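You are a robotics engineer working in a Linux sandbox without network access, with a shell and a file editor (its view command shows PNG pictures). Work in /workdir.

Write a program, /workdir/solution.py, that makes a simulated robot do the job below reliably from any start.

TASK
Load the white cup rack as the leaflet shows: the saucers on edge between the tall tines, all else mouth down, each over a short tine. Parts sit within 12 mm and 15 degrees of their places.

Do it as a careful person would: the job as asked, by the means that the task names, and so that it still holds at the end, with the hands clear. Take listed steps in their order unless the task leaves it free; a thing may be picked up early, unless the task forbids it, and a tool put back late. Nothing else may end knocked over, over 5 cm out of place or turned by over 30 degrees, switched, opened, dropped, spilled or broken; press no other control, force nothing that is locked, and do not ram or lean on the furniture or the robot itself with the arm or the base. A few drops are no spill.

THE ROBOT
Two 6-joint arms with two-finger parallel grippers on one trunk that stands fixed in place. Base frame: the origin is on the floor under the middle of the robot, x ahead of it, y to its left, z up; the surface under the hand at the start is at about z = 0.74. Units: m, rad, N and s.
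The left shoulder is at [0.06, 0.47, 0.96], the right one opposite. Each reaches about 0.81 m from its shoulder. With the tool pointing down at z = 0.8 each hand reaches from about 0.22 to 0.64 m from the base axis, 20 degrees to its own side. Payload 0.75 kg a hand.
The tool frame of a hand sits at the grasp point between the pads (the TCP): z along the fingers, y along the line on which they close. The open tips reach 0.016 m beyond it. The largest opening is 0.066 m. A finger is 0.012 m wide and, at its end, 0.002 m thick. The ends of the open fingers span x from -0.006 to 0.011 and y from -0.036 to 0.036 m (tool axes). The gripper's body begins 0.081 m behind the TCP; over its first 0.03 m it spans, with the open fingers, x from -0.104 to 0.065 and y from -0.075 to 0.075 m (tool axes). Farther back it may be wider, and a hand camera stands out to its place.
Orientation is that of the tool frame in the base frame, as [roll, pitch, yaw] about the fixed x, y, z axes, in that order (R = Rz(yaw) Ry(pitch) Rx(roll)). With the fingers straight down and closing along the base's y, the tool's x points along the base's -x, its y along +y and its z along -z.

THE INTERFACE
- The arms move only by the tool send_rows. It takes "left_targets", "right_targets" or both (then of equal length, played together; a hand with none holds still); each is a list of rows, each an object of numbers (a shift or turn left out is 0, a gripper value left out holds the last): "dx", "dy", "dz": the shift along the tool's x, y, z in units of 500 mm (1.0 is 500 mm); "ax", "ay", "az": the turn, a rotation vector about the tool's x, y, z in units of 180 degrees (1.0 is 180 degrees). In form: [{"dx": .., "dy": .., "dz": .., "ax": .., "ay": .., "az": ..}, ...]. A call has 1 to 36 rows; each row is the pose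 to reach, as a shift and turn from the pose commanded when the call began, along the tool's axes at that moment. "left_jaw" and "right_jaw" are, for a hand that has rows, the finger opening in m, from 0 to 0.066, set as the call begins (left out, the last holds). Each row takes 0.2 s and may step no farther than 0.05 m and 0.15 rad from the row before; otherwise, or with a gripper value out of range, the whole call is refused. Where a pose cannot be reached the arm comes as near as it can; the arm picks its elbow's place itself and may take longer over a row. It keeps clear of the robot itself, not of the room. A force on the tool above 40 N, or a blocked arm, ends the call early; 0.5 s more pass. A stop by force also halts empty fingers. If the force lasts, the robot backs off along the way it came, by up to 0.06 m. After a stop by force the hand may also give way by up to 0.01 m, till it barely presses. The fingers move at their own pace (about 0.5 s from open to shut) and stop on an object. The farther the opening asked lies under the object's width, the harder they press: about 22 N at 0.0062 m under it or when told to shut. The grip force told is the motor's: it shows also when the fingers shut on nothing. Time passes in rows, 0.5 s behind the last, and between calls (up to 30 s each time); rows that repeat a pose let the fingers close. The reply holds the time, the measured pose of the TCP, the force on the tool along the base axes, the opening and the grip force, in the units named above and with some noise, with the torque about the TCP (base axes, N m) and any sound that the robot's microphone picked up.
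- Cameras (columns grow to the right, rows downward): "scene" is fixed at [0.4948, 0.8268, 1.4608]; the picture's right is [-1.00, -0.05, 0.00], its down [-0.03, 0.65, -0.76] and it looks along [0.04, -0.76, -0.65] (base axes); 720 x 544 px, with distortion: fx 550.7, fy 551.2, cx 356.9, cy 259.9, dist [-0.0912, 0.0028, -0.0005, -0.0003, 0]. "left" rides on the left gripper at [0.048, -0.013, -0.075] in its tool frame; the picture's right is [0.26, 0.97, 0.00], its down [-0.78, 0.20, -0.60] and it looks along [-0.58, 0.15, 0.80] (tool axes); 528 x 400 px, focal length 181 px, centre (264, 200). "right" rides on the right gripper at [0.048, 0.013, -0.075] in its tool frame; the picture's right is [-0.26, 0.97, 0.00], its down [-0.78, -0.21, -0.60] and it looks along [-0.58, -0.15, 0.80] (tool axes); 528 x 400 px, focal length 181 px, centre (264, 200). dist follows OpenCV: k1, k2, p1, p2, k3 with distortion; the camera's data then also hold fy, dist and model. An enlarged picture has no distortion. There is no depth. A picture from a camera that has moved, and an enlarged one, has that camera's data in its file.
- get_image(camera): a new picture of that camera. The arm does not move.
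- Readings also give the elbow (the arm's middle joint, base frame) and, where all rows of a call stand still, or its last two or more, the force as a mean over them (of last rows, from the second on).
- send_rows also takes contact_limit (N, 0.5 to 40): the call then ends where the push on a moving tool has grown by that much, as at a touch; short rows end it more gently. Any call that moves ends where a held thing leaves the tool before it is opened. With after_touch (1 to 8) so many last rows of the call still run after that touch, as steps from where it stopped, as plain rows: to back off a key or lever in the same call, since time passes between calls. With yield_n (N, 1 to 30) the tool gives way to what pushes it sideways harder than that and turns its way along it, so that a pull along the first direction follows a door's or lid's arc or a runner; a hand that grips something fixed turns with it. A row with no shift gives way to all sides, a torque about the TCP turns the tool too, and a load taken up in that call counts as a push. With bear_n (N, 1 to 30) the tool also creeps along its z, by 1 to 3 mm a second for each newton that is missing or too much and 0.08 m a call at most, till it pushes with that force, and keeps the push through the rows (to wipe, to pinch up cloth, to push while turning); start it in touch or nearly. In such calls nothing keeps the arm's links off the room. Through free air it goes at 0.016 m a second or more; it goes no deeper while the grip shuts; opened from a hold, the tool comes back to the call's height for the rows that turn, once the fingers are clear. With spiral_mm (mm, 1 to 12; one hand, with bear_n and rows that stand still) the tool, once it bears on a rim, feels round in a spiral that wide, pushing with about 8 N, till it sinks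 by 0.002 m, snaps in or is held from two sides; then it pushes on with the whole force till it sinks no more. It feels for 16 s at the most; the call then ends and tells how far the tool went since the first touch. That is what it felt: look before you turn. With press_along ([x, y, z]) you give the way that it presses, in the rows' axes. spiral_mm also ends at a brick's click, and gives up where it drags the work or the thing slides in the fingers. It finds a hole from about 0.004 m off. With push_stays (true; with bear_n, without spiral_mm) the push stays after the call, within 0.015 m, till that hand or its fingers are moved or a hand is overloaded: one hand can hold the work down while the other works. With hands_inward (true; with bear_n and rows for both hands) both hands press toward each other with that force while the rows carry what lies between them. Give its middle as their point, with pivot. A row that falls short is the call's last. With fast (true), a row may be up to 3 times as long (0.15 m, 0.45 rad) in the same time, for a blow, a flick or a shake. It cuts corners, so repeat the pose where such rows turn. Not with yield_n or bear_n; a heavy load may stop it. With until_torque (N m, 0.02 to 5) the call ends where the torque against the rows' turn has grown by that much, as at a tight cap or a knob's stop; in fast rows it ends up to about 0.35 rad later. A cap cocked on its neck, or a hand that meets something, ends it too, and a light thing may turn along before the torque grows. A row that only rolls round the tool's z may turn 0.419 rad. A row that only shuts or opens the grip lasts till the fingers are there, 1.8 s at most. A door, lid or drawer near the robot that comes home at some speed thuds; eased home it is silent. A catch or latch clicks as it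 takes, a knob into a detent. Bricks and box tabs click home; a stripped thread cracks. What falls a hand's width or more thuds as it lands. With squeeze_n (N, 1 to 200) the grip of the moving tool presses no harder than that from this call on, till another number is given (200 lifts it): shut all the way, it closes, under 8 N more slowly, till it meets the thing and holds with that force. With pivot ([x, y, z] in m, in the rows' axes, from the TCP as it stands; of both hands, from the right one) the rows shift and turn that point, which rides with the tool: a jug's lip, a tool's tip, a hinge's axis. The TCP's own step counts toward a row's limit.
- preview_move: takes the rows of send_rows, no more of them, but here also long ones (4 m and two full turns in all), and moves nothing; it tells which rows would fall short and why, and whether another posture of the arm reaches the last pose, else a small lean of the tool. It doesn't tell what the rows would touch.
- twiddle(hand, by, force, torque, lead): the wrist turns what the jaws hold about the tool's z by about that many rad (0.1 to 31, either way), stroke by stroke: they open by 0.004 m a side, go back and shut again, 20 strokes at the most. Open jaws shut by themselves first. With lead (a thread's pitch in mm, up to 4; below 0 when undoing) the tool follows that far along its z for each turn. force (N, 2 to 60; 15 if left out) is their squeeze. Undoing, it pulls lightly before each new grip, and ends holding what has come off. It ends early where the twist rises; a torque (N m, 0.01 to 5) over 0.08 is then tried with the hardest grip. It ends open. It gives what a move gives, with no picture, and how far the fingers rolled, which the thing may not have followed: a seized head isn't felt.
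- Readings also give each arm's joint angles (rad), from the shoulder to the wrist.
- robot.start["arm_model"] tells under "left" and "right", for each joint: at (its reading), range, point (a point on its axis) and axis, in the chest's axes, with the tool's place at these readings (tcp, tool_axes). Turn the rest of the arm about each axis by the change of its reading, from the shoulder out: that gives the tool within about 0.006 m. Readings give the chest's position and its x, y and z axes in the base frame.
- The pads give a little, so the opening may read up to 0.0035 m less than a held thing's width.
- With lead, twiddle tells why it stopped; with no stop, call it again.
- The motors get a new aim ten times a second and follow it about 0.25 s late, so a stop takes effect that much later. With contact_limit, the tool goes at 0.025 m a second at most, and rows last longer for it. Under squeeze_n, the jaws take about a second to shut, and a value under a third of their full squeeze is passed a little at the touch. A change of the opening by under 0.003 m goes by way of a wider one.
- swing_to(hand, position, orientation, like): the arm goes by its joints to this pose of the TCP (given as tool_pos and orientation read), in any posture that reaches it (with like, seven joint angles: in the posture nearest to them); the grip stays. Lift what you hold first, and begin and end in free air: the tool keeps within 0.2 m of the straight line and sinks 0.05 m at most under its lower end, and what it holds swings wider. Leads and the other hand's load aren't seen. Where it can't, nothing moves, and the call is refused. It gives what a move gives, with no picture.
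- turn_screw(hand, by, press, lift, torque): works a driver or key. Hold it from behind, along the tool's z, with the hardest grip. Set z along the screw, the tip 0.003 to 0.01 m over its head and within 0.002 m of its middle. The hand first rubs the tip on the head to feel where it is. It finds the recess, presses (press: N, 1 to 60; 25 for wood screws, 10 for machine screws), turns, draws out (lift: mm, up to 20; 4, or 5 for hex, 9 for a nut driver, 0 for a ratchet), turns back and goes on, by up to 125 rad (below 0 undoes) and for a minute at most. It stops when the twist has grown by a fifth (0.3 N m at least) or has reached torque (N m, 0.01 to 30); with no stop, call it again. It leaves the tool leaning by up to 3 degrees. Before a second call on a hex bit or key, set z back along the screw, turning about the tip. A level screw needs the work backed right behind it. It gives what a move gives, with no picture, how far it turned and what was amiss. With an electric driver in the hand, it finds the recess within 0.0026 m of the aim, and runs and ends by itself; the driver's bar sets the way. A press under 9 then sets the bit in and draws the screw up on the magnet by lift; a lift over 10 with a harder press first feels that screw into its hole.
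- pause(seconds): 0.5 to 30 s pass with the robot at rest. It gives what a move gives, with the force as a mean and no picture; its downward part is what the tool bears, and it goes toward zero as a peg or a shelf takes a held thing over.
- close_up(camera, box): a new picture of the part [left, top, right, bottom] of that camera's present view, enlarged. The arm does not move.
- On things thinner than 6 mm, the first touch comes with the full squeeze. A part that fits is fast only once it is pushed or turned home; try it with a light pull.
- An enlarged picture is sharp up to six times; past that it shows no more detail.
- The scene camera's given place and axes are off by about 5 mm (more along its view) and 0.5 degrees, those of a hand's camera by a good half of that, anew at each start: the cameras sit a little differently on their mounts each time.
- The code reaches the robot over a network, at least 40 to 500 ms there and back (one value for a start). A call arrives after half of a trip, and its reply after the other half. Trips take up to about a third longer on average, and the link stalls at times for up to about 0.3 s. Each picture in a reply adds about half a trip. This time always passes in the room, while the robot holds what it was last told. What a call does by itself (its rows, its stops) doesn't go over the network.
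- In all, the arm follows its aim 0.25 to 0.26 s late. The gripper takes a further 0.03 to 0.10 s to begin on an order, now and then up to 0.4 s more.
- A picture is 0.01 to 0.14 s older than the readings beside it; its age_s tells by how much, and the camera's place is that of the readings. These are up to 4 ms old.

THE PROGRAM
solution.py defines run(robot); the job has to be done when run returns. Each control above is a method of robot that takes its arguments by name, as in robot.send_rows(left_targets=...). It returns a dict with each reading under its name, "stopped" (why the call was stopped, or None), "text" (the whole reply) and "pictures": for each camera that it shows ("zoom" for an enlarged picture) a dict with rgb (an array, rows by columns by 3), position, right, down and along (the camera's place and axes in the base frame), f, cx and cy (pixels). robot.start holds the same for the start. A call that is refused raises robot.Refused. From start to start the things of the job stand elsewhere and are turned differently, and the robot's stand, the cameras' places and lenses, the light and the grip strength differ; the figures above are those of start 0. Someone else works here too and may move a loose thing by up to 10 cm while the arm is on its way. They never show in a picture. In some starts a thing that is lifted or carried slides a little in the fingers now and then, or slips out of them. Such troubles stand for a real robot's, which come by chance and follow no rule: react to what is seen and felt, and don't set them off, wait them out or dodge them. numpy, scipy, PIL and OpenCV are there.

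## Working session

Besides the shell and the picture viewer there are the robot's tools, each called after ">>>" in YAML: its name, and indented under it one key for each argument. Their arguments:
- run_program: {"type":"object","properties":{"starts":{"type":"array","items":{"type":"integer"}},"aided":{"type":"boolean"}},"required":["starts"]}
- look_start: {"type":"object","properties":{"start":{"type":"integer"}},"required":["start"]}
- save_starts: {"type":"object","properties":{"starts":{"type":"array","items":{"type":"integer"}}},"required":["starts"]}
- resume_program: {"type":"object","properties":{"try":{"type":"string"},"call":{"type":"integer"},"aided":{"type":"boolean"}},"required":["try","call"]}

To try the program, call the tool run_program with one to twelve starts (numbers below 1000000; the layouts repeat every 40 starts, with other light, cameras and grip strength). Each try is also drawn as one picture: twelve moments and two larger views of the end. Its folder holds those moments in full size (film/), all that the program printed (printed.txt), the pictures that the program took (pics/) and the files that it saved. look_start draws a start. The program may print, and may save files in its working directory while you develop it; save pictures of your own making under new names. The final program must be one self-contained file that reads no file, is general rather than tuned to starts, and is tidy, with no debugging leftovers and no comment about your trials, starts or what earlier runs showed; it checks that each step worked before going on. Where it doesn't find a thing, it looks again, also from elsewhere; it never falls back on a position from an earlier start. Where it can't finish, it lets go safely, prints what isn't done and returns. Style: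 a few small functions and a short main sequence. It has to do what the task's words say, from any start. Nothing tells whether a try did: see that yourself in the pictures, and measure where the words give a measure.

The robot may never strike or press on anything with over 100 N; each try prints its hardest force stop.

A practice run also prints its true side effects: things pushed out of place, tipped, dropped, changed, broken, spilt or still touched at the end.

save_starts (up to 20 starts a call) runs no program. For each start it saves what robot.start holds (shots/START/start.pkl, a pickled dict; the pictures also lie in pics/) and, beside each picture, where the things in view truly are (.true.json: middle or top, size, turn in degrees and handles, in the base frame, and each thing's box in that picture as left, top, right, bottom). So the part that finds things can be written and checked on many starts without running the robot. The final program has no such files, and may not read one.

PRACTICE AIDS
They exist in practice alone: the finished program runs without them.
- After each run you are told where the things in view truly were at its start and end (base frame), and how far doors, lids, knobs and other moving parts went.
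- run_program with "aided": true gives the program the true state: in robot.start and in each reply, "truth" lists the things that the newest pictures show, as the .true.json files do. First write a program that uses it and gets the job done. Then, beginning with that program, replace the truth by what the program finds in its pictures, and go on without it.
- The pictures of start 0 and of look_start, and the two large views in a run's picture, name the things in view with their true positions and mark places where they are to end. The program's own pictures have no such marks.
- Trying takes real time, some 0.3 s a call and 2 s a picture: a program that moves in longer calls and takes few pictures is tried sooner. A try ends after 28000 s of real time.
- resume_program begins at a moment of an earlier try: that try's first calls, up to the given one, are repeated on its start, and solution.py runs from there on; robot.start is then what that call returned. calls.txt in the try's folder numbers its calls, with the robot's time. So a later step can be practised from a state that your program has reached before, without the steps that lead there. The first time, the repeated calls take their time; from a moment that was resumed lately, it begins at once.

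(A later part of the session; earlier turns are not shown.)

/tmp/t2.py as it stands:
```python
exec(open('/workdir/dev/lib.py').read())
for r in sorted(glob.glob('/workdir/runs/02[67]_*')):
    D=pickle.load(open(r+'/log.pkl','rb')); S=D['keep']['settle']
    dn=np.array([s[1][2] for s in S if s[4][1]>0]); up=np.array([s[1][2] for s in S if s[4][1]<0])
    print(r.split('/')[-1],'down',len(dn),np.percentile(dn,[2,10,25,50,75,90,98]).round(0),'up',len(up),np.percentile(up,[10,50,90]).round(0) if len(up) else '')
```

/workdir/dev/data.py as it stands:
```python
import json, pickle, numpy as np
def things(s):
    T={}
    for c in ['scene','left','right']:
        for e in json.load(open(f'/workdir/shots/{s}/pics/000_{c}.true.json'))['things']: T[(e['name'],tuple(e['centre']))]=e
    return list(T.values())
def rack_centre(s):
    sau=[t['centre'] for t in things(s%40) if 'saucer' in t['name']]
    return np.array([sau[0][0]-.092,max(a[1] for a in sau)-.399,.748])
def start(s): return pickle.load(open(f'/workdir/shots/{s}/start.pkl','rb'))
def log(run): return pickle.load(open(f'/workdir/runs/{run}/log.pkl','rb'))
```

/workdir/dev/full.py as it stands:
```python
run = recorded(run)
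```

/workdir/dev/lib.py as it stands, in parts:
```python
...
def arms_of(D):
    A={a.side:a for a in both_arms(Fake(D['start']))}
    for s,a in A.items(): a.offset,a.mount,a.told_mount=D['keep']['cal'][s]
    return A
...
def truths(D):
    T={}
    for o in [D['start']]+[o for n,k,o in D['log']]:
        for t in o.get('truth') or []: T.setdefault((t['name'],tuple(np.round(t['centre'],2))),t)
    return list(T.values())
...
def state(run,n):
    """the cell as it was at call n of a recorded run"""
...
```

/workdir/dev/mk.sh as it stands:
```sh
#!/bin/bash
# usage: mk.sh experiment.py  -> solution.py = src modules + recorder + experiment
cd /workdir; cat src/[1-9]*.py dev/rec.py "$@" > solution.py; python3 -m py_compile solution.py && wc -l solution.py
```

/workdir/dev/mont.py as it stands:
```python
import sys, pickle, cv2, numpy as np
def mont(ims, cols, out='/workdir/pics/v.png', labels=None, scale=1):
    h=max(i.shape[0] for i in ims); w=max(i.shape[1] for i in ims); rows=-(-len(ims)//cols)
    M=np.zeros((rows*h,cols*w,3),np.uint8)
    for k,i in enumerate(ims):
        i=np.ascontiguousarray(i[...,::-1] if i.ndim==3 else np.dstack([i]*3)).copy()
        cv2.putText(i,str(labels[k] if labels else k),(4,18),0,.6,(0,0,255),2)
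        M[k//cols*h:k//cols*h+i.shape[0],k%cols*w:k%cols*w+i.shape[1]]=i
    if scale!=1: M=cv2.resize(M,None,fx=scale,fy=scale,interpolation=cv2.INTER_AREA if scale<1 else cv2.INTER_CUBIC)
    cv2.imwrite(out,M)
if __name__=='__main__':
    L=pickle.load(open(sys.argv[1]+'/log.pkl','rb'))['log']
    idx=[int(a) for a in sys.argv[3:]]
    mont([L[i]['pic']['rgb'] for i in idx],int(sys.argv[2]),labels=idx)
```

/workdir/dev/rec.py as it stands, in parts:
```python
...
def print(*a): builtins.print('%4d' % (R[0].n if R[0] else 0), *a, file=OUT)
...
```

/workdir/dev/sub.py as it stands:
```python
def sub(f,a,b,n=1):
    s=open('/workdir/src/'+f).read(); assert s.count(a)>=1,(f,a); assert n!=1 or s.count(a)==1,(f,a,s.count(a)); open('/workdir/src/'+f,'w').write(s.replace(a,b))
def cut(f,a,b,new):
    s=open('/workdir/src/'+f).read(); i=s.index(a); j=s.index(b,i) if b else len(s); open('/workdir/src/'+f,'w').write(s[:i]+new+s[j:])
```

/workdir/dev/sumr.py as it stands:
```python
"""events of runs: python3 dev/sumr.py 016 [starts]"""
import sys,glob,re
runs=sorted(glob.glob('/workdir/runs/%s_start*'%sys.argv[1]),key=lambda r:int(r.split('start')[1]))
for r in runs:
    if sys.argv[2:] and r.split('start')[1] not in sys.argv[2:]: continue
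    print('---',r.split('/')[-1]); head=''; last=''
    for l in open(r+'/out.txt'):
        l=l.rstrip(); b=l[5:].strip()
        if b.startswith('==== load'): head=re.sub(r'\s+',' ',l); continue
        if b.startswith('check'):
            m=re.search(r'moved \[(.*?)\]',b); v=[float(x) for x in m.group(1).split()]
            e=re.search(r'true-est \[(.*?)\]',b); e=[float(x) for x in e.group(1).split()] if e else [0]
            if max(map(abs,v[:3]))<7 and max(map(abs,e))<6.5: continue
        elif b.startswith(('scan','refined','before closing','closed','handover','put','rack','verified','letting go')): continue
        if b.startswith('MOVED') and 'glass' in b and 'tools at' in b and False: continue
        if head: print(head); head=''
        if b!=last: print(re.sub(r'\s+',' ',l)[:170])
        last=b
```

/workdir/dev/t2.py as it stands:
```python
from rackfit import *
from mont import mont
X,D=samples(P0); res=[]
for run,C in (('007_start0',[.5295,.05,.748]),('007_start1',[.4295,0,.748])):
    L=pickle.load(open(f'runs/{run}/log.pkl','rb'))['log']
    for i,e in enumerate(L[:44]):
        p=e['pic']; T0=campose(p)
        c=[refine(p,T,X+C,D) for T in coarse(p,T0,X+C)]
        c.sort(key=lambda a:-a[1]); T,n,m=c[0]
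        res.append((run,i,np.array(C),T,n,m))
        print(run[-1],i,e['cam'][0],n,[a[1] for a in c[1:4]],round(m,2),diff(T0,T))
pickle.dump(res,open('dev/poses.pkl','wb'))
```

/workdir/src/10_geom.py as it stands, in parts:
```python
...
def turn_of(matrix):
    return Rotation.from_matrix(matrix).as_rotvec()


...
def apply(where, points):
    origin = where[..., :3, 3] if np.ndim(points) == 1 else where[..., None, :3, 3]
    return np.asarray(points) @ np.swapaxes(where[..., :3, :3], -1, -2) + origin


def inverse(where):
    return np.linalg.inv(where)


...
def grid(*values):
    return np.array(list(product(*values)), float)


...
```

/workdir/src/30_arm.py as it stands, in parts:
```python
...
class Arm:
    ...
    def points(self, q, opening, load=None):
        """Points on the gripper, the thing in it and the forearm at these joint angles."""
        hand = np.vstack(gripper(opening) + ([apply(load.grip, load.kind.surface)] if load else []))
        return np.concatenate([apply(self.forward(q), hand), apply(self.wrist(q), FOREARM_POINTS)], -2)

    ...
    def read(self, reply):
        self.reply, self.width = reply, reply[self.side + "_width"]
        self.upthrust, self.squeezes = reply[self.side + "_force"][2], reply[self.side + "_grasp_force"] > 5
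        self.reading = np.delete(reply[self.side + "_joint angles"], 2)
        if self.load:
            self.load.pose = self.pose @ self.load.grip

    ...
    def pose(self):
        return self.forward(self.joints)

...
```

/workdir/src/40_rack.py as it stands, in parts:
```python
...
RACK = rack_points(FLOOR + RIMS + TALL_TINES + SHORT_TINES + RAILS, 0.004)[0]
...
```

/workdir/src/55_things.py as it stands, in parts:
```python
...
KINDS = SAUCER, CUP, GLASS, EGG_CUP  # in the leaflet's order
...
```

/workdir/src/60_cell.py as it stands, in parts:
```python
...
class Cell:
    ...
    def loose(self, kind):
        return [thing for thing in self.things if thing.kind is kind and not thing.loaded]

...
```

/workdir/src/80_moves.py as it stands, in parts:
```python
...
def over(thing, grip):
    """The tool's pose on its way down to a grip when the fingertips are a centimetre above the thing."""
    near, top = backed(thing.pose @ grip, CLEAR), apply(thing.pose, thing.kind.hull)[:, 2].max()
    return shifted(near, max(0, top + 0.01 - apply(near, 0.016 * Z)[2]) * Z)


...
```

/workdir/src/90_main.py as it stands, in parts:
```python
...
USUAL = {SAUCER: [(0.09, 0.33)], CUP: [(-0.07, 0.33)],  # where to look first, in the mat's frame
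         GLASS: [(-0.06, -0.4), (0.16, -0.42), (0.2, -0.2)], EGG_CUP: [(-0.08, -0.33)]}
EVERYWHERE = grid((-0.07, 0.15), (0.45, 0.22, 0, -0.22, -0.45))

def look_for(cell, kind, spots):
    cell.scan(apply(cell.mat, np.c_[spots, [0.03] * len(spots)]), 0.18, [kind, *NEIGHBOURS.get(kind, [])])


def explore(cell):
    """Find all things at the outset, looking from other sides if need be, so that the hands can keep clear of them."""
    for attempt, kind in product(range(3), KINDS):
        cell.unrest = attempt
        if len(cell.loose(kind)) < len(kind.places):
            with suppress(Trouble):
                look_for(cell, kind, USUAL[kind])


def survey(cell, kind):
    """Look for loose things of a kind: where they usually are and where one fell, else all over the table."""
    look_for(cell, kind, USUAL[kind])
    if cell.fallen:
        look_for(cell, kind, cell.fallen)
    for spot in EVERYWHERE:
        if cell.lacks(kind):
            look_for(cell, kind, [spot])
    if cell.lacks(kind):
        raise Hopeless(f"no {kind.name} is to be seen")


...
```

View /workdir/pics/v.png

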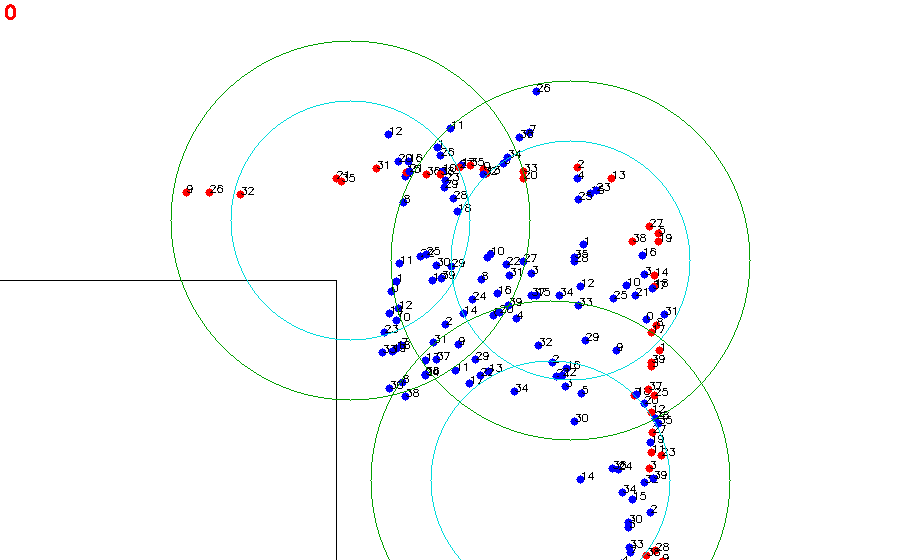

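```bash
cd /workdir; export OMP_NUM_THREADS=1 OPENBLAS_NUM_THREADS=1; cat > /tmp/e.py <<'E'
exec(open('dev/sub.py').read())
sub('90_main.py','GLASS: [(-0.06, -0.4), (0.16, -0.42), (0.2, -0.2)]','GLASS: [(-0.06, -0.4), (0.18, -0.42), (0.2, -0.24), (0.2, -0.04)]')
sub('90_main.py','grid((-0.07, 0.15), (0.45','grid((-0.06, 0.18), (0.45')
cut('90_main.py','def explore(cell):','def survey','''def explore(cell):
    """Find all things at the outset, so that the hands keep clear of them: from several sides, then all over."""
    for attempt, kind in product(range(3 + len(EVERYWHERE)), KINDS):
        cell.unrest = attempt % 3
        if len(cell.loose(kind)) < len(kind.places):
            with suppress(Trouble):
                look_for(cell, kind, USUAL[kind] if attempt < 3 else [EVERYWHERE[attempt - 3]])


''')
E
python3 /tmp/e.py; sed -i 's/02\[67\]_/028_/' /tmp/t2.py; python3 /tmp/t2.py; grep -A30 "==== inspect" runs/028_start125/out.txt | grep "o cup" | tr -s ' ' | cut -c1-150; grep -h "end t" runs/028*/out.txt; for r in runs/028*; do echo $r $(grep -c " put$" $r/out.txt) $(grep -c " handover$" $r/out.txt) $(grep -c swing_to $r/calls.txt); done; df -h /workdir | tail -1; nproc
```

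```text
028_start122 down 126 [-6. -4. -3. -1.  1.  1.  2.] up 9 [-10.  -7.  -5.]
028_start125 down 124 [-8. -4. -2. -2. -1.  0.  1.] up 9 [-7. -5. -3.]
028_start127 down 116 [-4. -3. -1. -0.  0.  2.  2.] up 9 [-10.  -5.  -3.]
028_start134 down 124 [-6. -3. -2. -1.  0.  1.  2.] up 12 [-8. -6. -4.]
028_start144 down 132 [-6. -4. -2. -2. -0.  0.  1.] up 11 [-9. -7. -4.]
028_start146 down 103 [-4. -3. -1. -1.  1.  2.  3.] up 11 [-8. -6. -3.]
028_start151 down 130 [-6. -4. -2. -1. -0.  1.  2.] up 9 [-11.  -7.   1.]
028_start153 down 115 [-6. -4. -2. -2.  0.  1.  2.] up 10 [-8. -6. -5.]
 915 verified o cup [ 1.4 -2.7 -1.5 -0.3 -0.6 4.3] fit 0.48 true-est [-0.4 0.2 1.5] tilt true 180 est 179 yaw 174
 915 verified o cup [ 0.3 0.1 -0.2 1.1 -1.3 2.1] fit 0.49 true-est [-0.3 0.4 0.2] tilt true 180 est 178 yaw 155
 915 verified o cup [ 0. 1.1 -0.8 0.1 0.4 2.8] fit 0.48 true-est [-0.1 -0.6 0.8] tilt true 180 est 180 yaw -96
 915 verified o cup [-1. -0.2 -2.5 0.2 -0.6 2.5] fit 0.47 true-est [ 0. -0.3 2.5] tilt true 180 est 179 yaw -103
 977 end t 2307 cpu 175 rss 295 wall 1269
 929 end t 2071 cpu 169 rss 297 wall 1209
 854 end t 1777 cpu 183 rss 294 wall 1053
1014 end t 2176 cpu 179 rss 294 wall 1280
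1036 end t 2221 cpu 155 rss 294 wall 1211
 971 end t 2133 cpu 299 rss 295 wall 1336
1024 end t 2282 cpu 196 rss 297 wall 1331
 935 end t 2202 cpu 164 rss 297 wall 1211
runs/028_start122 17 24 57
runs/028_start125 17 23 54
runs/028_start127 16 19 49
runs/028_start134 18 24 58
runs/028_start144 18 26 57
runs/028_start146 18 16 65
runs/028_start151 18 26 58
runs/028_start153 19 19 53
/dev/vda        252G  4.2G   77G   6% /
1
```

```bash
cd /workdir; free -m | head -2; cat src/[1-9]*.py | awk 'length>120'; dev/mk.sh dev/full.py; cp -r src bak/src_029
```

```text
               total        used        free      shared  buff/cache   available
Mem:            3984         375        3142          13         708        3609
1749 solution.py
```

>>> run_program:
  starts: [146,129,152,141,155,186,133,147,158,131]
  aided: true

```text
start 146: the program ran to its end; ended at 1919 s after 905 calls; force stops 0; side effects: none; picture: runs/029_start146/film.png
truly, at the start (base frame, m): espresso saucer middle [0.52, 0.449, 0.808], turned -90.0 degrees; espresso saucer middle [0.52, 0.403, 0.808], turned -90.0 degrees; espresso saucer middle [0.52, 0.357, 0.808], turned -90.0 degrees; espresso saucer middle [0.52, 0.311, 0.808], turned -90.0 degrees; espresso cup middle [0.405, 0.43, 0.775], turned -90.0 degrees; espresso cup middle [0.405, 0.335, 0.775], turned -90.0 degrees; espresso cup middle [0.313, 0.43, 0.775], turned -90.0 degrees; espresso cup middle [0.296, 0.341, 0.775], turned -125.0 degrees; shot glass middle [0.486, -0.378, 0.778], turned -119.0 degrees; shot glass middle [0.757, -0.336, 0.77], turned -174.0 degrees; shot glass middle [0.656, -0.009, 0.766], turned -27.0 degrees; shot glass middle [0.693, -0.24, 0.77], turned 175.0 degrees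; egg cup middle [0.388, -0.23, 0.77], turned -90.0 degrees; egg cup middle [0.388, -0.322, 0.77], turned -90.0 degrees; egg cup middle [0.306, -0.23, 0.77], turned -90.0 degrees; egg cup middle [0.306, -0.322, 0.77], turned -90.0 degrees
truly, at the end (base frame, m): espresso saucer middle [0.504, 0.199, 0.817], turned -5.0 degrees; espresso saucer middle [0.504, 0.154, 0.817], turned -8.0 degrees; espresso saucer middle [0.504, 0.064, 0.817], turned -1.0 degrees; espresso saucer middle [0.504, 0.108, 0.817], turned 0.0 degrees; espresso cup middle [0.394, 0.19, 0.783], turned 51.0 degrees; espresso cup middle [0.396, 0.105, 0.783], turned -163.0 degrees; espresso cup middle [0.331, 0.191, 0.783], turned 18.0 degrees; espresso cup middle [0.33, 0.103, 0.783], turned -178.0 degrees; shot glass middle [0.528, -0.091, 0.786], turned -171.0 degrees; shot glass middle [0.462, -0.09, 0.786], turned 93.0 degrees; shot glass middle [0.53, -0.015, 0.786], turned 85.0 degrees; shot glass middle [0.465, -0.012, 0.786], turned 109.0 degrees; egg cup middle [0.395, -0.016, 0.778], turned -18.0 degrees; egg cup middle [0.396, -0.091, 0.778], turned -26.0 degrees; egg cup middle [0.33, -0.016, 0.778], turned -148.0 degrees; egg cup middle [0.33, -0.091, 0.778], turned 2.0 degrees

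start 129: the program ran to its end; ended at 2092 s after 847 calls; force stops 0; side effects: none; picture: runs/029_start129/film.png
truly, at the start (base frame, m): espresso saucer middle [0.52, 0.399, 0.808], turned -90.0 degrees; espresso saucer middle [0.52, 0.353, 0.808], turned -90.0 degrees; espresso saucer middle [0.52, 0.307, 0.808], turned -90.0 degrees; espresso saucer middle [0.52, 0.261, 0.808], turned -90.0 degrees; espresso cup middle [0.405, 0.38, 0.775], turned -90.0 degrees; espresso cup middle [0.405, 0.285, 0.775], turned -90.0 degrees; espresso cup middle [0.311, 0.399, 0.775], turned 132.0 degrees; espresso cup middle [0.313, 0.285, 0.775], turned -90.0 degrees; shot glass middle [0.656, -0.036, 0.76], turned 96.0 degrees; shot glass middle [0.287, -0.512, 0.76], turned -171.0 degrees; shot glass middle [0.504, -0.308, 0.778], turned 26.0 degrees; shot glass middle [0.498, -0.466, 0.77], turned 144.0 degrees; egg cup middle [0.388, -0.28, 0.77], turned -90.0 degrees; egg cup middle [0.388, -0.372, 0.77], turned -90.0 degrees; egg cup middle [0.306, -0.28, 0.77], turned -90.0 degrees; egg cup middle [0.306, -0.372, 0.77], turned -90.0 degrees
truly, at the end (base frame, m): espresso saucer middle [0.504, 0.059, 0.817], turned 2.0 degrees; espresso saucer middle [0.504, 0.013, 0.817], turned -5.0 degrees; espresso saucer middle [0.504, 0.149, 0.817], turned -13.0 degrees; espresso saucer middle [0.504, 0.104, 0.817], turned 0.0 degrees; espresso cup middle [0.397, 0.052, 0.783], turned -171.0 degrees; espresso cup middle [0.329, 0.142, 0.783], turned -46.0 degrees; espresso cup middle [0.395, 0.142, 0.783], turned -83.0 degrees; espresso cup middle [0.331, 0.052, 0.783], turned 144.0 degrees; shot glass middle [0.53, -0.064, 0.786], turned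 -33.0 degrees; shot glass middle [0.462, -0.142, 0.786], turned 94.0 degrees; shot glass middle [0.464, -0.064, 0.786], turned -97.0 degrees; shot glass middle [0.529, -0.14, 0.786], turned -12.0 degrees; egg cup middle [0.397, -0.063, 0.778], turned -30.0 degrees; egg cup middle [0.397, -0.142, 0.778], turned -35.0 degrees; egg cup middle [0.328, -0.066, 0.778], turned 11.0 degrees; egg cup middle [0.332, -0.142, 0.778], turned 158.0 degrees

start 152: the program ran to its end; ended at 2305 s after 930 calls; force stops 0; side effects: none; picture: runs/029_start152/film.png
truly, at the start (base frame, m): espresso saucer middle [0.52, 0.349, 0.808], turned -90.0 degrees; espresso saucer middle [0.52, 0.303, 0.808], turned -90.0 degrees; espresso saucer middle [0.52, 0.257, 0.808], turned -90.0 degrees; espresso saucer middle [0.52, 0.211, 0.808], turned -90.0 degrees; espresso cup middle [0.405, 0.33, 0.775], turned -90.0 degrees; espresso cup middle [0.405, 0.235, 0.775], turned -90.0 degrees; espresso cup middle [0.313, 0.33, 0.775], turned -90.0 degrees; espresso cup middle [0.313, 0.235, 0.775], turned -90.0 degrees; shot glass middle [0.366, -0.544, 0.77], turned -131.0 degrees; shot glass middle [0.674, -0.384, 0.77], turned -49.0 degrees; shot glass middle [0.654, -0.141, 0.766], turned -30.0 degrees; shot glass middle [0.503, -0.438, 0.778], turned 142.0 degrees; egg cup middle [0.378, -0.309, 0.77], turned -132.0 degrees; egg cup middle [0.392, -0.405, 0.77], turned 128.0 degrees; egg cup middle [0.3, -0.302, 0.77], turned 103.0 degrees; egg cup middle [0.305, -0.399, 0.77], turned 30.0 degrees
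truly, at the end (base frame, m): espresso saucer middle [0.504, 0.053, 0.817], turned -5.0 degrees; espresso saucer middle [0.504, 0.008, 0.817], turned -2.0 degrees; espresso saucer middle [0.504, -0.037, 0.817], turned 0.0 degrees; espresso saucer middle [0.504, 0.098, 0.817], turned -5.0 degrees; espresso cup middle [0.33, 0.09, 0.783], turned -140.0 degrees; espresso cup middle [0.396, 0.002, 0.783], turned 4.0 degrees; espresso cup middle [0.332, 0.004, 0.783], turned 156.0 degrees; espresso cup middle [0.395, 0.091, 0.783], turned -177.0 degrees; shot glass middle [0.462, -0.114, 0.786], turned -34.0 degrees; shot glass middle [0.463, -0.193, 0.786], turned -105.0 degrees; shot glass middle [0.531, -0.116, 0.786], turned 39.0 degrees; shot glass middle [0.53, -0.194, 0.786], turned -159.0 degrees; egg cup middle [0.397, -0.193, 0.778], turned -145.0 degrees; egg cup middle [0.396, -0.114, 0.778], turned 105.0 degrees; egg cup middle [0.332, -0.194, 0.778], turned 108.0 degrees; egg cup middle [0.331, -0.117, 0.778], turned 24.0 degrees

start 141: the program ran to its end; ended at 2399 s after 965 calls; force stops 1, the hardest at 40 N; side effects: none; picture: runs/029_start141/film.png
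truly, at the start (base frame, m): espresso saucer middle [0.52, 0.349, 0.808], turned -90.0 degrees; espresso saucer middle [0.52, 0.303, 0.808], turned -90.0 degrees; espresso saucer middle [0.52, 0.257, 0.808], turned -90.0 degrees; espresso saucer middle [0.52, 0.211, 0.808], turned -90.0 degrees; espresso cup middle [0.405, 0.33, 0.775], turned -90.0 degrees; espresso cup middle [0.405, 0.235, 0.775], turned -90.0 degrees; espresso cup middle [0.327, 0.34, 0.775], turned 116.0 degrees; espresso cup middle [0.313, 0.235, 0.775], turned -90.0 degrees; shot glass middle [0.472, -0.456, 0.778], turned 153.0 degrees; shot glass middle [0.67, -0.237, 0.76], turned -112.0 degrees; shot glass middle [0.553, -0.535, 0.77], turned -82.0 degrees; shot glass middle [0.677, -0.31, 0.77], turned 1.0 degrees; egg cup middle [0.388, -0.33, 0.77], turned -90.0 degrees; egg cup middle [0.388, -0.422, 0.77], turned -90.0 degrees; egg cup middle [0.291, -0.317, 0.77], turned 104.0 degrees; egg cup middle [0.306, -0.422, 0.77], turned -90.0 degrees
truly, at the end (base frame, m): espresso saucer middle [0.504, 0.099, 0.817], turned -5.0 degrees; espresso saucer middle [0.505, 0.052, 0.817], turned -2.0 degrees; espresso saucer middle [0.504, 0.008, 0.817], turned 0.0 degrees; espresso saucer middle [0.504, -0.036, 0.817], turned -180.0 degrees; espresso cup middle [0.33, 0.09, 0.783], turned 176.0 degrees; espresso cup middle [0.397, 0.003, 0.783], turned -1.0 degrees; espresso cup middle [0.331, 0.003, 0.783], turned -55.0 degrees; espresso cup middle [0.397, 0.089, 0.783], turned 161.0 degrees; shot glass middle [0.461, -0.194, 0.786], turned -124.0 degrees; shot glass middle [0.527, -0.117, 0.786], turned 24.0 degrees; shot glass middle [0.527, -0.193, 0.786], turned 102.0 degrees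; shot glass middle [0.462, -0.116, 0.786], turned 87.0 degrees; egg cup middle [0.395, -0.117, 0.778], turned -27.0 degrees; egg cup middle [0.395, -0.192, 0.778], turned -132.0 degrees; egg cup middle [0.329, -0.187, 0.778], turned -87.0 degrees; egg cup middle [0.329, -0.113, 0.778], turned 131.0 degrees

start 155: the program ran to its end; ended at 2374 s after 997 calls; force stops 0; side effects: none; picture: runs/029_start155/film.png
truly, at the start (base frame, m): espresso saucer middle [0.57, 0.299, 0.808], turned -90.0 degrees; espresso saucer middle [0.57, 0.253, 0.808], turned -90.0 degrees; espresso saucer middle [0.57, 0.207, 0.808], turned -90.0 degrees; espresso saucer middle [0.57, 0.161, 0.808], turned -90.0 degrees; espresso cup middle [0.465, 0.263, 0.775], turned 176.0 degrees; espresso cup middle [0.455, 0.185, 0.775], turned -90.0 degrees; espresso cup middle [0.363, 0.28, 0.775], turned -90.0 degrees; espresso cup middle [0.363, 0.185, 0.775], turned -90.0 degrees; shot glass middle [0.641, -0.524, 0.778], turned -39.0 degrees; shot glass middle [0.733, -0.421, 0.76], turned 83.0 degrees; shot glass middle [0.717, -0.292, 0.76], turned 93.0 degrees; shot glass middle [0.475, -0.608, 0.77], turned -100.0 degrees; egg cup middle [0.438, -0.38, 0.77], turned -90.0 degrees; egg cup middle [0.425, -0.491, 0.77], turned -75.0 degrees; egg cup middle [0.356, -0.38, 0.77], turned -90.0 degrees; egg cup middle [0.356, -0.472, 0.77], turned -90.0 degrees
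truly, at the end (base frame, m): espresso saucer middle [0.554, -0.041, 0.817], turned 0.0 degrees; espresso saucer middle [0.554, -0.086, 0.817], turned 0.0 degrees; espresso saucer middle [0.554, 0.004, 0.817], turned 1.0 degrees; espresso saucer middle [0.554, 0.049, 0.817], turned -6.0 degrees; espresso cup middle [0.382, 0.042, 0.783], turned -101.0 degrees; espresso cup middle [0.447, -0.046, 0.783], turned 150.0 degrees; espresso cup middle [0.38, -0.044, 0.783], turned 159.0 degrees; espresso cup middle [0.446, 0.042, 0.783], turned 171.0 degrees; shot glass middle [0.515, -0.242, 0.786], turned 77.0 degrees; shot glass middle [0.513, -0.165, 0.786], turned -14.0 degrees; shot glass middle [0.58, -0.167, 0.786], turned -37.0 degrees; shot glass middle [0.58, -0.243, 0.786], turned 99.0 degrees; egg cup middle [0.381, -0.165, 0.778], turned -79.0 degrees; egg cup middle [0.38, -0.242, 0.778], turned -59.0 degrees; egg cup middle [0.449, -0.242, 0.778], turned 123.0 degrees; egg cup middle [0.447, -0.165, 0.778], turned -65.0 degrees

start 186: the program ran to its end; ended at 1866 s after 892 calls; force stops 1, the hardest at 40 N; side effects: none; picture: runs/029_start186/film.png
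truly, at the start (base frame, m): espresso saucer middle [0.52, 0.449, 0.808], turned -90.0 degrees; espresso saucer middle [0.52, 0.403, 0.808], turned -90.0 degrees; espresso saucer middle [0.52, 0.357, 0.808], turned -90.0 degrees; espresso saucer middle [0.52, 0.311, 0.808], turned -90.0 degrees; espresso cup middle [0.405, 0.43, 0.775], turned -90.0 degrees; espresso cup middle [0.405, 0.335, 0.775], turned -90.0 degrees; espresso cup middle [0.313, 0.43, 0.775], turned -90.0 degrees; espresso cup middle [0.296, 0.341, 0.775], turned -125.0 degrees; shot glass middle [0.486, -0.378, 0.778], turned -119.0 degrees; shot glass middle [0.757, -0.336, 0.77], turned -174.0 degrees; shot glass middle [0.656, -0.009, 0.766], turned -27.0 degrees; shot glass middle [0.693, -0.24, 0.77], turned 175.0 degrees; egg cup middle [0.388, -0.23, 0.77], turned -90.0 degrees; egg cup middle [0.388, -0.322, 0.77], turned -90.0 degrees; egg cup middle [0.306, -0.23, 0.77], turned -90.0 degrees; egg cup middle [0.306, -0.322, 0.77], turned -90.0 degrees
truly, at the end (base frame, m): espresso saucer middle [0.504, 0.154, 0.817], turned -5.0 degrees; espresso saucer middle [0.504, 0.109, 0.817], turned 2.0 degrees; espresso saucer middle [0.504, 0.199, 0.817], turned -6.0 degrees; espresso saucer middle [0.504, 0.064, 0.817], turned -3.0 degrees; espresso cup middle [0.394, 0.192, 0.783], turned 48.0 degrees; espresso cup middle [0.396, 0.104, 0.783], turned -171.0 degrees; espresso cup middle [0.33, 0.191, 0.783], turned -96.0 degrees; espresso cup middle [0.332, 0.105, 0.783], turned 179.0 degrees; shot glass middle [0.53, -0.091, 0.786], turned 166.0 degrees; shot glass middle [0.462, -0.093, 0.786], turned 70.0 degrees; shot glass middle [0.529, -0.014, 0.786], turned 91.0 degrees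; shot glass middle [0.461, -0.013, 0.786], turned 111.0 degrees; egg cup middle [0.333, -0.091, 0.778], turned -75.0 degrees; egg cup middle [0.331, -0.017, 0.778], turned 1.0 degrees; egg cup middle [0.398, -0.016, 0.778], turned 11.0 degrees; egg cup middle [0.397, -0.091, 0.778], turned -36.0 degrees

start 133: the program ran to its end; ended at 2054 s after 959 calls; force stops 0; side effects: none; picture: runs/029_start133/film.png
truly, at the start (base frame, m): espresso saucer middle [0.57, 0.349, 0.808], turned -90.0 degrees; espresso saucer middle [0.57, 0.303, 0.808], turned -90.0 degrees; espresso saucer middle [0.57, 0.257, 0.808], turned -90.0 degrees; espresso saucer middle [0.57, 0.211, 0.808], turned -90.0 degrees; espresso cup middle [0.443, 0.317, 0.775], turned 135.0 degrees; espresso cup middle [0.455, 0.235, 0.775], turned -90.0 degrees; espresso cup middle [0.355, 0.321, 0.775], turned 106.0 degrees; espresso cup middle [0.363, 0.235, 0.775], turned -90.0 degrees; shot glass middle [0.725, -0.387, 0.759], turned -95.0 degrees; shot glass middle [0.526, -0.389, 0.778], turned 86.0 degrees; shot glass middle [0.72, -0.511, 0.76], turned 55.0 degrees; shot glass middle [0.537, -0.326, 0.778], turned -5.0 degrees; egg cup middle [0.438, -0.33, 0.77], turned -90.0 degrees; egg cup middle [0.438, -0.422, 0.77], turned -90.0 degrees; egg cup middle [0.356, -0.33, 0.77], turned -90.0 degrees; egg cup middle [0.341, -0.439, 0.77], turned 57.0 degrees
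truly, at the end (base frame, m): espresso saucer middle [0.554, 0.008, 0.817], turned -1.0 degrees; espresso saucer middle [0.554, -0.036, 0.817], turned 1.0 degrees; espresso saucer middle [0.554, 0.054, 0.817], turned -2.0 degrees; espresso saucer middle [0.554, 0.098, 0.818], turned -2.0 degrees; espresso cup middle [0.445, 0.094, 0.783], turned -32.0 degrees; espresso cup middle [0.447, 0.002, 0.783], turned -178.0 degrees; espresso cup middle [0.381, 0.094, 0.783], turned -30.0 degrees; espresso cup middle [0.378, 0.005, 0.783], turned 131.0 degrees; shot glass middle [0.579, -0.191, 0.786], turned 56.0 degrees; shot glass middle [0.513, -0.115, 0.786], turned -29.0 degrees; shot glass middle [0.575, -0.114, 0.786], turned -15.0 degrees; shot glass middle [0.515, -0.191, 0.786], turned 79.0 degrees; egg cup middle [0.449, -0.11, 0.778], turned -2.0 degrees; egg cup middle [0.448, -0.193, 0.778], turned -140.0 degrees; egg cup middle [0.379, -0.192, 0.778], turned 114.0 degrees; egg cup middle [0.38, -0.113, 0.778], turned -34.0 degrees

start 147: the program ran to its end; ended at 1981 s after 819 calls; force stops 0; side effects: none; picture: runs/029_start147/film.png
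truly, at the start (base frame, m): espresso saucer middle [0.57, 0.449, 0.808], turned -90.0 degrees; espresso saucer middle [0.57, 0.403, 0.808], turned -90.0 degrees; espresso saucer middle [0.57, 0.357, 0.808], turned -90.0 degrees; espresso saucer middle [0.57, 0.311, 0.808], turned -90.0 degrees; espresso cup middle [0.455, 0.43, 0.775], turned -90.0 degrees; espresso cup middle [0.455, 0.335, 0.775], turned -90.0 degrees; espresso cup middle [0.366, 0.446, 0.775], turned -93.0 degrees; espresso cup middle [0.363, 0.335, 0.775], turned -90.0 degrees; shot glass middle [0.671, -0.449, 0.76], turned -51.0 degrees; shot glass middle [0.637, -0.323, 0.778], turned -1.0 degrees; shot glass middle [0.731, -0.259, 0.76], turned 79.0 degrees; shot glass middle [0.465, -0.452, 0.76], turned 1.0 degrees; egg cup middle [0.438, -0.23, 0.77], turned -90.0 degrees; egg cup middle [0.419, -0.323, 0.77], turned 90.0 degrees; egg cup middle [0.355, -0.208, 0.77], turned -15.0 degrees; egg cup middle [0.356, -0.322, 0.77], turned -90.0 degrees
truly, at the end (base frame, m): espresso saucer middle [0.554, 0.154, 0.817], turned -6.0 degrees; espresso saucer middle [0.554, 0.109, 0.817], turned -4.0 degrees; espresso saucer middle [0.554, 0.064, 0.817], turned -4.0 degrees; espresso saucer middle [0.554, 0.199, 0.817], turned -7.0 degrees; espresso cup middle [0.447, 0.105, 0.783], turned -141.0 degrees; espresso cup middle [0.447, 0.192, 0.783], turned 20.0 degrees; espresso cup middle [0.38, 0.192, 0.783], turned 105.0 degrees; espresso cup middle [0.379, 0.103, 0.783], turned -149.0 degrees; shot glass middle [0.514, -0.09, 0.786], turned 75.0 degrees; shot glass middle [0.513, -0.015, 0.786], turned -112.0 degrees; shot glass middle [0.579, -0.091, 0.786], turned 40.0 degrees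; shot glass middle [0.579, -0.013, 0.786], turned -104.0 degrees; egg cup middle [0.382, -0.014, 0.778], turned 178.0 degrees; egg cup middle [0.447, -0.013, 0.778], turned 166.0 degrees; egg cup middle [0.383, -0.092, 0.778], turned -115.0 degrees; egg cup middle [0.447, -0.092, 0.778], turned 127.0 degrees

start 158: the program ran to its end; ended at 2128 s after 856 calls; force stops 0; side effects: none; picture: runs/029_start158/film.png
truly, at the start (base frame, m): espresso saucer middle [0.57, 0.399, 0.808], turned -90.0 degrees; espresso saucer middle [0.57, 0.353, 0.808], turned -90.0 degrees; espresso saucer middle [0.57, 0.307, 0.808], turned -90.0 degrees; espresso saucer middle [0.57, 0.261, 0.808], turned -90.0 degrees; espresso cup middle [0.442, 0.381, 0.775], turned 19.0 degrees; espresso cup middle [0.455, 0.285, 0.775], turned -90.0 degrees; espresso cup middle [0.363, 0.38, 0.775], turned -90.0 degrees; espresso cup middle [0.339, 0.301, 0.775], turned 152.0 degrees; shot glass middle [0.724, -0.29, 0.76], turned -84.0 degrees; shot glass middle [0.656, -0.482, 0.76], turned 34.0 degrees; shot glass middle [0.343, -0.496, 0.76], turned -175.0 degrees; shot glass middle [0.502, -0.255, 0.778], turned -14.0 degrees; egg cup middle [0.43, -0.294, 0.77], turned 107.0 degrees; egg cup middle [0.438, -0.372, 0.77], turned -90.0 degrees; egg cup middle [0.356, -0.28, 0.77], turned -90.0 degrees; egg cup middle [0.356, -0.372, 0.77], turned -90.0 degrees
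truly, at the end (base frame, m): espresso saucer middle [0.554, 0.059, 0.817], turned 0.0 degrees; espresso saucer middle [0.554, 0.104, 0.817], turned -2.0 degrees; espresso saucer middle [0.554, 0.014, 0.817], turned -178.0 degrees; espresso saucer middle [0.554, 0.149, 0.817], turned -2.0 degrees; espresso cup middle [0.444, 0.141, 0.783], turned -107.0 degrees; espresso cup middle [0.445, 0.053, 0.783], turned 175.0 degrees; espresso cup middle [0.378, 0.054, 0.783], turned 112.0 degrees; espresso cup middle [0.38, 0.144, 0.783], turned 30.0 degrees; shot glass middle [0.513, -0.062, 0.786], turned 56.0 degrees; shot glass middle [0.58, -0.062, 0.786], turned -106.0 degrees; shot glass middle [0.58, -0.142, 0.786], turned 54.0 degrees; shot glass middle [0.515, -0.142, 0.786], turned 69.0 degrees; egg cup middle [0.446, -0.062, 0.778], turned -105.0 degrees; egg cup middle [0.38, -0.142, 0.778], turned -70.0 degrees; egg cup middle [0.381, -0.066, 0.778], turned 109.0 degrees; egg cup middle [0.445, -0.142, 0.778], turned -124.0 degrees

start 131: the program ran to its end; ended at 2096 s after 892 calls; force stops 0; side effects: none; picture: runs/029_start131/film.png
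truly, at the start (base frame, m): espresso saucer middle [0.57, 0.399, 0.808], turned -90.0 degrees; espresso saucer middle [0.57, 0.353, 0.808], turned -90.0 degrees; espresso saucer middle [0.57, 0.307, 0.808], turned -90.0 degrees; espresso saucer middle [0.57, 0.261, 0.808], turned -90.0 degrees; espresso cup middle [0.455, 0.38, 0.775], turned -90.0 degrees; espresso cup middle [0.443, 0.278, 0.775], turned 126.0 degrees; espresso cup middle [0.363, 0.38, 0.775], turned -90.0 degrees; espresso cup middle [0.353, 0.275, 0.775], turned -135.0 degrees; shot glass middle [0.635, -0.249, 0.778], turned -81.0 degrees; shot glass middle [0.446, -0.501, 0.76], turned -9.0 degrees; shot glass middle [0.769, -0.301, 0.77], turned 43.0 degrees; shot glass middle [0.527, -0.305, 0.778], turned 9.0 degrees; egg cup middle [0.438, -0.28, 0.77], turned -90.0 degrees; egg cup middle [0.438, -0.372, 0.77], turned -90.0 degrees; egg cup middle [0.356, -0.28, 0.77], turned -90.0 degrees; egg cup middle [0.345, -0.379, 0.77], turned 158.0 degrees
truly, at the end (base frame, m): espresso saucer middle [0.554, 0.059, 0.817], turned -2.0 degrees; espresso saucer middle [0.554, 0.014, 0.817], turned -1.0 degrees; espresso saucer middle [0.554, 0.149, 0.817], turned -9.0 degrees; espresso cup middle [0.382, 0.055, 0.783], turned -164.0 degrees; espresso cup middle [0.446, 0.054, 0.783], turned -162.0 degrees; espresso cup middle [0.382, 0.141, 0.783], turned 19.0 degrees; espresso cup middle [0.445, 0.143, 0.783], turned -28.0 degrees; shot glass middle [0.515, -0.066, 0.786], turned -18.0 degrees; shot glass middle [0.579, -0.064, 0.786], turned 2.0 degrees; shot glass middle [0.515, -0.143, 0.786], turned -153.0 degrees; shot glass middle [0.58, -0.141, 0.786], turned 30.0 degrees;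 egg cup middle [0.446, -0.063, 0.778], turned -20.0 degrees; egg cup middle [0.449, -0.141, 0.778], turned -40.0 degrees; egg cup middle [0.378, -0.142, 0.778], turned -5.0 degrees; egg cup middle [0.381, -0.063, 0.778], turned 104.0 degrees
```

```bash
cd /workdir; python3 dev/sumr.py 029 | grep -v "approach missed\|made way\|==== \|rack view . True\|rack view 2 False\| end t" | cut -c1-130 | head -70;  grep -A30 "==== inspect" runs/029_start131/out.txt | grep "aucer" | tr -s ' ' | cut -c1-150; for r in runs/029*; do echo $r $(sed '/explored/q' $r/out.txt | grep -c scan) $(grep -c " put$" $r/out.txt) $(grep -c " handover$" $r/out.txt); done
```

```text
--- 029_start129
 89 explored [4, 4, 4, 4] t 257
 225 MOVED espresso cup [-53. 231. 27.] tilt 0 tools at [101, 697]
 227 the espresso cup has been moved
--- 029_start131
 85 explored [4, 4, 4, 4] t 237
 235 MOVED espresso cup [ -1. 343. 27.] tilt 0 tools at [95, 818]
 237 the espresso cup has been moved
--- 029_start133
 85 explored [4, 4, 4, 4] t 217
--- 029_start141
 89 explored [4, 4, 4, 4] t 258
 437 the right arm did not finish a move: stopped in row 5 (right hand): the force on the tool passed its limit at 40 N (the readi
--- 029_start146
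 89 explored [4, 4, 4, 4] t 222
--- 029_start147
 86 explored [4, 4, 4, 4] t 245
 268 MOVED espresso cup [-70. 355. 27.] tilt 0 tools at [80, 865]
 269 the espresso cup has been moved
--- 029_start152
 89 explored [4, 4, 4, 4] t 255
--- 029_start155
 85 explored [4, 4, 4, 4] t 223
 344 MOVED espresso cup [-49. 314. 27.] tilt 0 tools at [81, 691]
 345 the espresso cup has been moved
 346 MOVED espresso cup [-63. 292. 27.] tilt 0 tools at [148, 668]
 528 check left w 35.8 moved [-10. 2.8 1.3 0.6 -1.7 -1.1] phi 88 h -22 off 2.7 fit 0.49 true-est [ 3.4 -1.6 -1.6](tool) tilt true 
--- 029_start158
 84 explored [4, 4, 4, 4] t 239
--- 029_start186
 89 explored [4, 4, 4, 4] t 236
 439 the right arm did not finish a move: stopped in row 5 (right hand): the force on the tool passed its limit at 40 N (the readi
 874 verified aucer [ 0.1 3.4 3.7 -2.4 -5.3 -0.2] fit 0.36 true-est [-0.4 -1.9 -3.7] tilt true 88 est 88 yaw -1
 874 verified aucer [-0.5 2.3 1.5 -1.5 -0.6 0.2] fit 0.34 true-est [ 0.2 -0.8 -1.5] tilt true 89 est 88 yaw -2
 874 verified aucer [-0.6 1.8 1.8 -2.5 -2.9 0.2] fit 0.45 true-est [ 0.3 -0.3 -1.8] tilt true 88 est 87 yaw -5
 874 verified aucer [ 0. 1.4 1.4 -2.1 -2.5 -0.3] fit 0.49 true-est [-0.3 0.1 -1.4] tilt true 88 est 88 yaw -9
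runs/029_start129 4 18 16
runs/029_start131 3 17 18
runs/029_start133 3 18 22
runs/029_start141 4 21 20
runs/029_start146 4 21 19
runs/029_start147 3 17 15
runs/029_start152 4 17 23
runs/029_start155 3 16 31
runs/029_start158 3 18 19
runs/029_start186 4 17 16
```

```bash
cd /workdir; export OMP_NUM_THREADS=1 OPENBLAS_NUM_THREADS=1; for s in 141:420:450 186:420:452; do IFS=: read a b c <<< $s; awk -v b=$b -v c=$c '$1>=b && $1<=c' runs/029_start$a/out.txt | sed 's/true-est.*//' | tr -s ' ' | cut -c1-150; done; cat > /tmp/t3.py <<'E'
exec(open('/workdir/dev/lib.py').read())
for run,a,b in (('029_start141',431,440),('029_start186',433,442)):
  D=data.log(run); A=arms_of(D)['right']
  for n in range(a,b):
    nm,k,o=D['log'][n-1]
    if 'right_width' in o: A.read(o); print(n,nm,o['t'],(1000*apply(inverse(D['keep']['rack']),A.pose[:3,3])).round(),A.pose[:3,2].round(2),o['right_joint angles'],o['right_force'],o['right_width'])
E
python3 /tmp/t3.py | tr -s ' '
```

```text
 421 rack view 2 False [0. 0. 0. 0. 0. 0.]
 423 rack view 3 True [0. 0. 0. 0. 0. 0.]
 423 letting go 
 427 verified o cup [-0.1 -0.6 1.1 0.8 0.6 2.4] fit 0.62 
 427 ==== load shot glass [ 99. -65. 38.] t 1005
 433 scan glass [ 122. -486. 26.] 0.60 t1; glass [ 42. -407. 32.] 0.52 t1; glass [ 240. -189. 15.] 0.75 t84; glass [ 246. -262. 27.] 0.68 t0;
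 436 refined [ 0.9 -1.1 0. -0. 0. -0.3] fit 0.77 
 437 the right arm did not finish a move: stopped in row 5 (right hand): the force on the tool passed its limit at 40 N (the readings are from after t
 423 letting go 
 427 verified o cup [-0.5 -1. -3.2 -0.3 -0.3 -0.7] fit 0.65 
 427 ==== load shot glass [ 99. -65. 38.] t 862
 434 scan glass [ 263. -290. 21.] 0.62 t1; glass [ 326. -386. 20.] 0.64 t0; glass [ 57. -430. 27.] 0.49 t0; glass [223. -59. 11.] 0.62 t77;
 438 refined [0.1 1.8 0. 0. 0. 4.3] fit 0.77 
 439 the right arm did not finish a move: stopped in row 5 (right hand): the force on the tool passed its limit at 40 N (the readings are from after t
432 send_rows 1025.3 [ 213. -236. 185.] [ 0.19 0.37 -0.91] [0.22, 0.752, 0.0, 0.902, 0.319, 1.166, -1.564] [5.0, 1.1, -4.9] 0.0644
434 send_rows 1032.7 [ 205. -188. 90.] [ 0.58 -0.03 -0.81] [0.501, 0.733, 0.0, 1.339, -0.581, 0.522, -2.203] [19.1, 10.6, -6.2] 0.0644
435 send_rows 1034.2 [ 205. -188. 63.] [ 0.59 -0.02 -0.81] [0.501, 0.777, 0.0, 1.361, -0.648, 0.457, -2.129] [3.1, 1.3, 6.1] 0.0644
437 send_rows 1036.8 [ 221. -180. 42.] [ 0.6 -0.01 -0.8 ] [0.496, 0.867, 0.0, 1.269, -0.653, 0.436, -2.135] [9.0, 5.0, -0.4] 0.0644
438 send_rows 1038.9 [ 222. -181. 122.] [ 0.62 -0.01 -0.79] [0.496, 0.724, 0.0, 1.255, -0.538, 0.557, -2.269] [-1.4, -2.4, -8.0] 0.0644
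439 swing_to 1040.0 [ 222. -180. 123.] [ 0.62 -0.01 -0.79] [0.496, 0.724, 0.0, 1.253, -0.538, 0.557, -2.269] [-0.7, -0.3, -8.6] 0.0644
433 send_rows 898.7 [103. -72. 133.] [ 0.56 0.03 -0.83] [0.869, 0.873, 0.0, 0.878, -0.428, 0.974, -2.615] [5.0, 5.2, 0.6] 0.0659
435 send_rows 910.5 [191. -80. 83.] [ 0.53 0.43 -0.73] [0.641, 0.993, 0.0, 0.888, 0.117, 0.459, -2.632] [-17.5, -11.0, 4.2] 0.0537
436 send_rows 911.7 [194. -81. 58.] [ 0.54 0.43 -0.72] [0.639, 1.037, 0.0, 0.892, 0.117, 0.4, -2.635] [-21.2, -14.2, 5.3] 0.0537
437 send_rows 912.7 [196. -79. 62.] [ 0.55 0.44 -0.71] [0.639, 1.042, 0.0, 0.874, 0.115, 0.403, -2.632] [-10.9, -8.4, 3.3] 0.0537
439 send_rows 914.7 [213. -65. 44.] [ 0.53 0.48 -0.7 ] [0.625, 1.192, 0.0, 0.642, 0.225, 0.468, -2.794] [11.8, 6.8, 1.0] 0.0537
440 send_rows 916.6 [178. -99. 105.] [ 0.55 0.49 -0.68] [0.614, 0.843, 0.0, 1.143, 0.321, 0.295, -2.897] [20.2, 12.9, -7.2] 0.0537
441 swing_to 917.4 [178. -99. 104.] [ 0.55 0.49 -0.68] [0.614, 0.843, 0.0, 1.145, 0.321, 0.295, -2.897] [18.1, 12.2, -6.5] 0.0537
```

```bash
cd /workdir; export OMP_NUM_THREADS=1 OPENBLAS_NUM_THREADS=1; cat src/25_hand.py; cat > /tmp/t3.py <<'E'
exec(open('/workdir/dev/lib.py').read())
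for run,n in (('029_start141',437),('029_start186',439)):
  D,cell=state(run,n); a=cell.arms[1]
  print(D['log'][n-1][2]['text'].split('\n')[0:1],[l for l in D['log'][n-1][2]['text'].split('\n') if 'stop' in l], D['log'][n-1][2]['right_wrist_torque'])
  P=a.points(a.joints,a.width)
  for name,Q in [('rack',apply(cell.rack,RACK)),('fixed',cell.fixed)]+[(t.kind.name,apply(t.pose,t.kind.surface)) for t in cell.things]:
    d,i=cKDTree(Q).query(P); k=d.argmin()
    if d[k]<.03: print(' ',name,round(1000*d[k],1),'hand pt',(1000*apply(inverse(a.pose),P[k])).round(),'at',(1000*apply(inverse(cell.rack),Q[i[k]])).round())
  print('  tool x',a.pose[:3,0].round(2),'leaflet',(1000*apply(inverse(cell.rack),cell.leaflet[:3,3])).round(),np.degrees(turn_of(cell.leaflet[:3,:3])).round(1))
  for t in truths(D):
    if t['name'] in('leaflet','cup rack'): print('  ',t['name'],t['centre'],t['yaw'],(1000*apply(inverse(cell.rack)@D['keep']['fix'],t['centre'])).round())
E
python3 /tmp/t3.py | tr -s ' '; for s in 141:450:490 186:452:490; do IFS=: read a b c <<< $s; awk -v b=$b -v c=$c '$1>=b && $1<=c' runs/029_start$a/out.txt | tr -s ' ' | grep -v scan | cut -c1-150 | head -6; done
```

```text
# ---------------------------------------------------------------- the gripper's shape

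OPEN = 0.066
PAD = np.array([0.0025, 0, 0.008])  # middle of the pads in the tool's frame
FINGER = np.array([[16, -3, 8, 0, 2.5], [0, -6, 11, 0.5, 9], [-20, -13, 17, 2, 19], [-40, -22, 27, 3, 29],
                   [-50, -26, 31, 4, 30], [-76, -19, 22, 6, 28]]) / 1000  # z, x from and to, y inside and outside
BODY_BOXES = np.array([[[-22, -77, -102], [24, 77, -77]], [[24, -26, -94], [58, 26, -73]],
                       [[-36, -24, -230], [24, 24, -102]], [[-111, -22, -142], [-36, 22, -96]]]) / 1000


@cache
def body_points(spacing):
    return [box(low, high, spacing) for low, high in BODY_BOXES]


@cache
def finger_points():
    """Points on the surface of a finger whose inner face lies at y = 0."""
    points = []
    for z in np.r_[np.arange(0.016, -0.03, -0.005), np.arange(-0.036, -0.077, -0.008)]:
        left, right, inner, outer = (np.interp(-z, -FINGER[:, 0], column) for column in FINGER.T[1:])
        corners = np.array([[left, inner, z], [right, inner, z], [right, outer, z], [left, outer, z]])
        points += [segment(a, b, 0.007)[1:] for a, b in zip(corners, np.roll(corners, 1, 0))]
    return np.vstack(points)


def gripper(opening, spacing=0.013):
    """Points on each of the gripper's convex parts, the fingers first."""
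    return [(finger_points() + Y * opening / 2) * [1, side, 1] for side in (1, -1)] + body_points(spacing)
['t: 1036.8'] ['stops so far: 1, the hardest at 40 N', 'stopped in row 5 (right hand): the force on the tool passed its limit at 40 N (the readings are from after the stop); the commanded pose is now the measured one'] [0.0, 0.69, 0.18]
 rack 1.1 hand pt [-111. 11. -96.] at [ 75. -186. 52.]
 shot glass 18.5 hand pt [ 15. 48. -14.] at [ 232. -244. 54.]
 shot glass 9.4 hand pt [-3. 32. 16.] at [ 230. -206. 20.]
 tool x [ 0.79 -0.06 0.6 ] leaflet [257. 56. -8.] [0. 0. 4.5]
['t: 914.7'] ['stops so far: 1, the hardest at 40 N', 'stopped in row 5 (right hand): the force on the tool passed its limit at 40 N (the readings are from after the stop); the commanded pose is now the measured one'] [0.04, -0.02, -0.02]
 rack 11.5 hand pt [-98. 22. -96.] at [ 99. -142. 43.]
 shot glass 2.8 hand pt [ 3. 27. 16.] at [232. -78. 22.]
 tool x [0.79 0.01 0.61] leaflet [256. -2. -8.] [0. 0. 1.5]
 cup rack [0.428, 0.05, 0.793] -90.0 [-2. 0. 45.]
 leaflet [0.779, 0.053, 0.873] -88.0 [349. 3. 125.]
 469 refined [-0.6 0.6 0. 0. 0. -0.2] fit 0.78 true-est [ 0.1 1. -3.1] tilt true 84 est 84 yaw -112
 470 before closing right true-est [1.3 1.2 2.7](tool) tilt true 84 est 84 yaw -112
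 471 closed right w 35.6 phi 110 h -14 off 1.3 tool tilt 25 true-est [0.6 4.7 2.9](tool) tilt true 85 est 84 yaw -114
 472 handover
 476 check right w 35.6 moved [-1.2 1.3 4.3 -1.5 -0.9 -1. ] phi 109 h -17 off 5.7 fit 0.52 true-est [ 0.8 0.7 -0.8](tool) tilt true 98 est 98 yaw 157
 480 before closing left true-est [-0.3 -0.9 0.5](tool) tilt true 98 est 98 yaw 157
 471 refined [-1. -0.5 0. -0. 0. -0. ] fit 0.79 true-est [1.6 2. 0.6] tilt true 67 est 67 yaw -27
 477 approach missed [ 2.1 -2. 1.3] [-2.7 0.4 -6.7 0. 0.5 0.2] force [9.4, 7.8, 2.1] q2 0.72
 477 before closing right true-est [ 1.5 -1.7 1.4](tool) tilt true 67 est 67 yaw -27
 478 closed right w 37.6 phi 104 h -13 off 2.2 tool tilt 45 true-est [ 1.7 -1.1 0. ](tool) tilt true 67 est 65 yaw -33
 479 handover
 483 check right w 37.6 moved [-0.5 1.2 2.2 -2. 0.5 4.2] phi 103 h -13 off 4.3 fit 0.58 true-est [ 1.1 -1.7 -0.6](tool) tilt true 67 est 66 yaw -12
```

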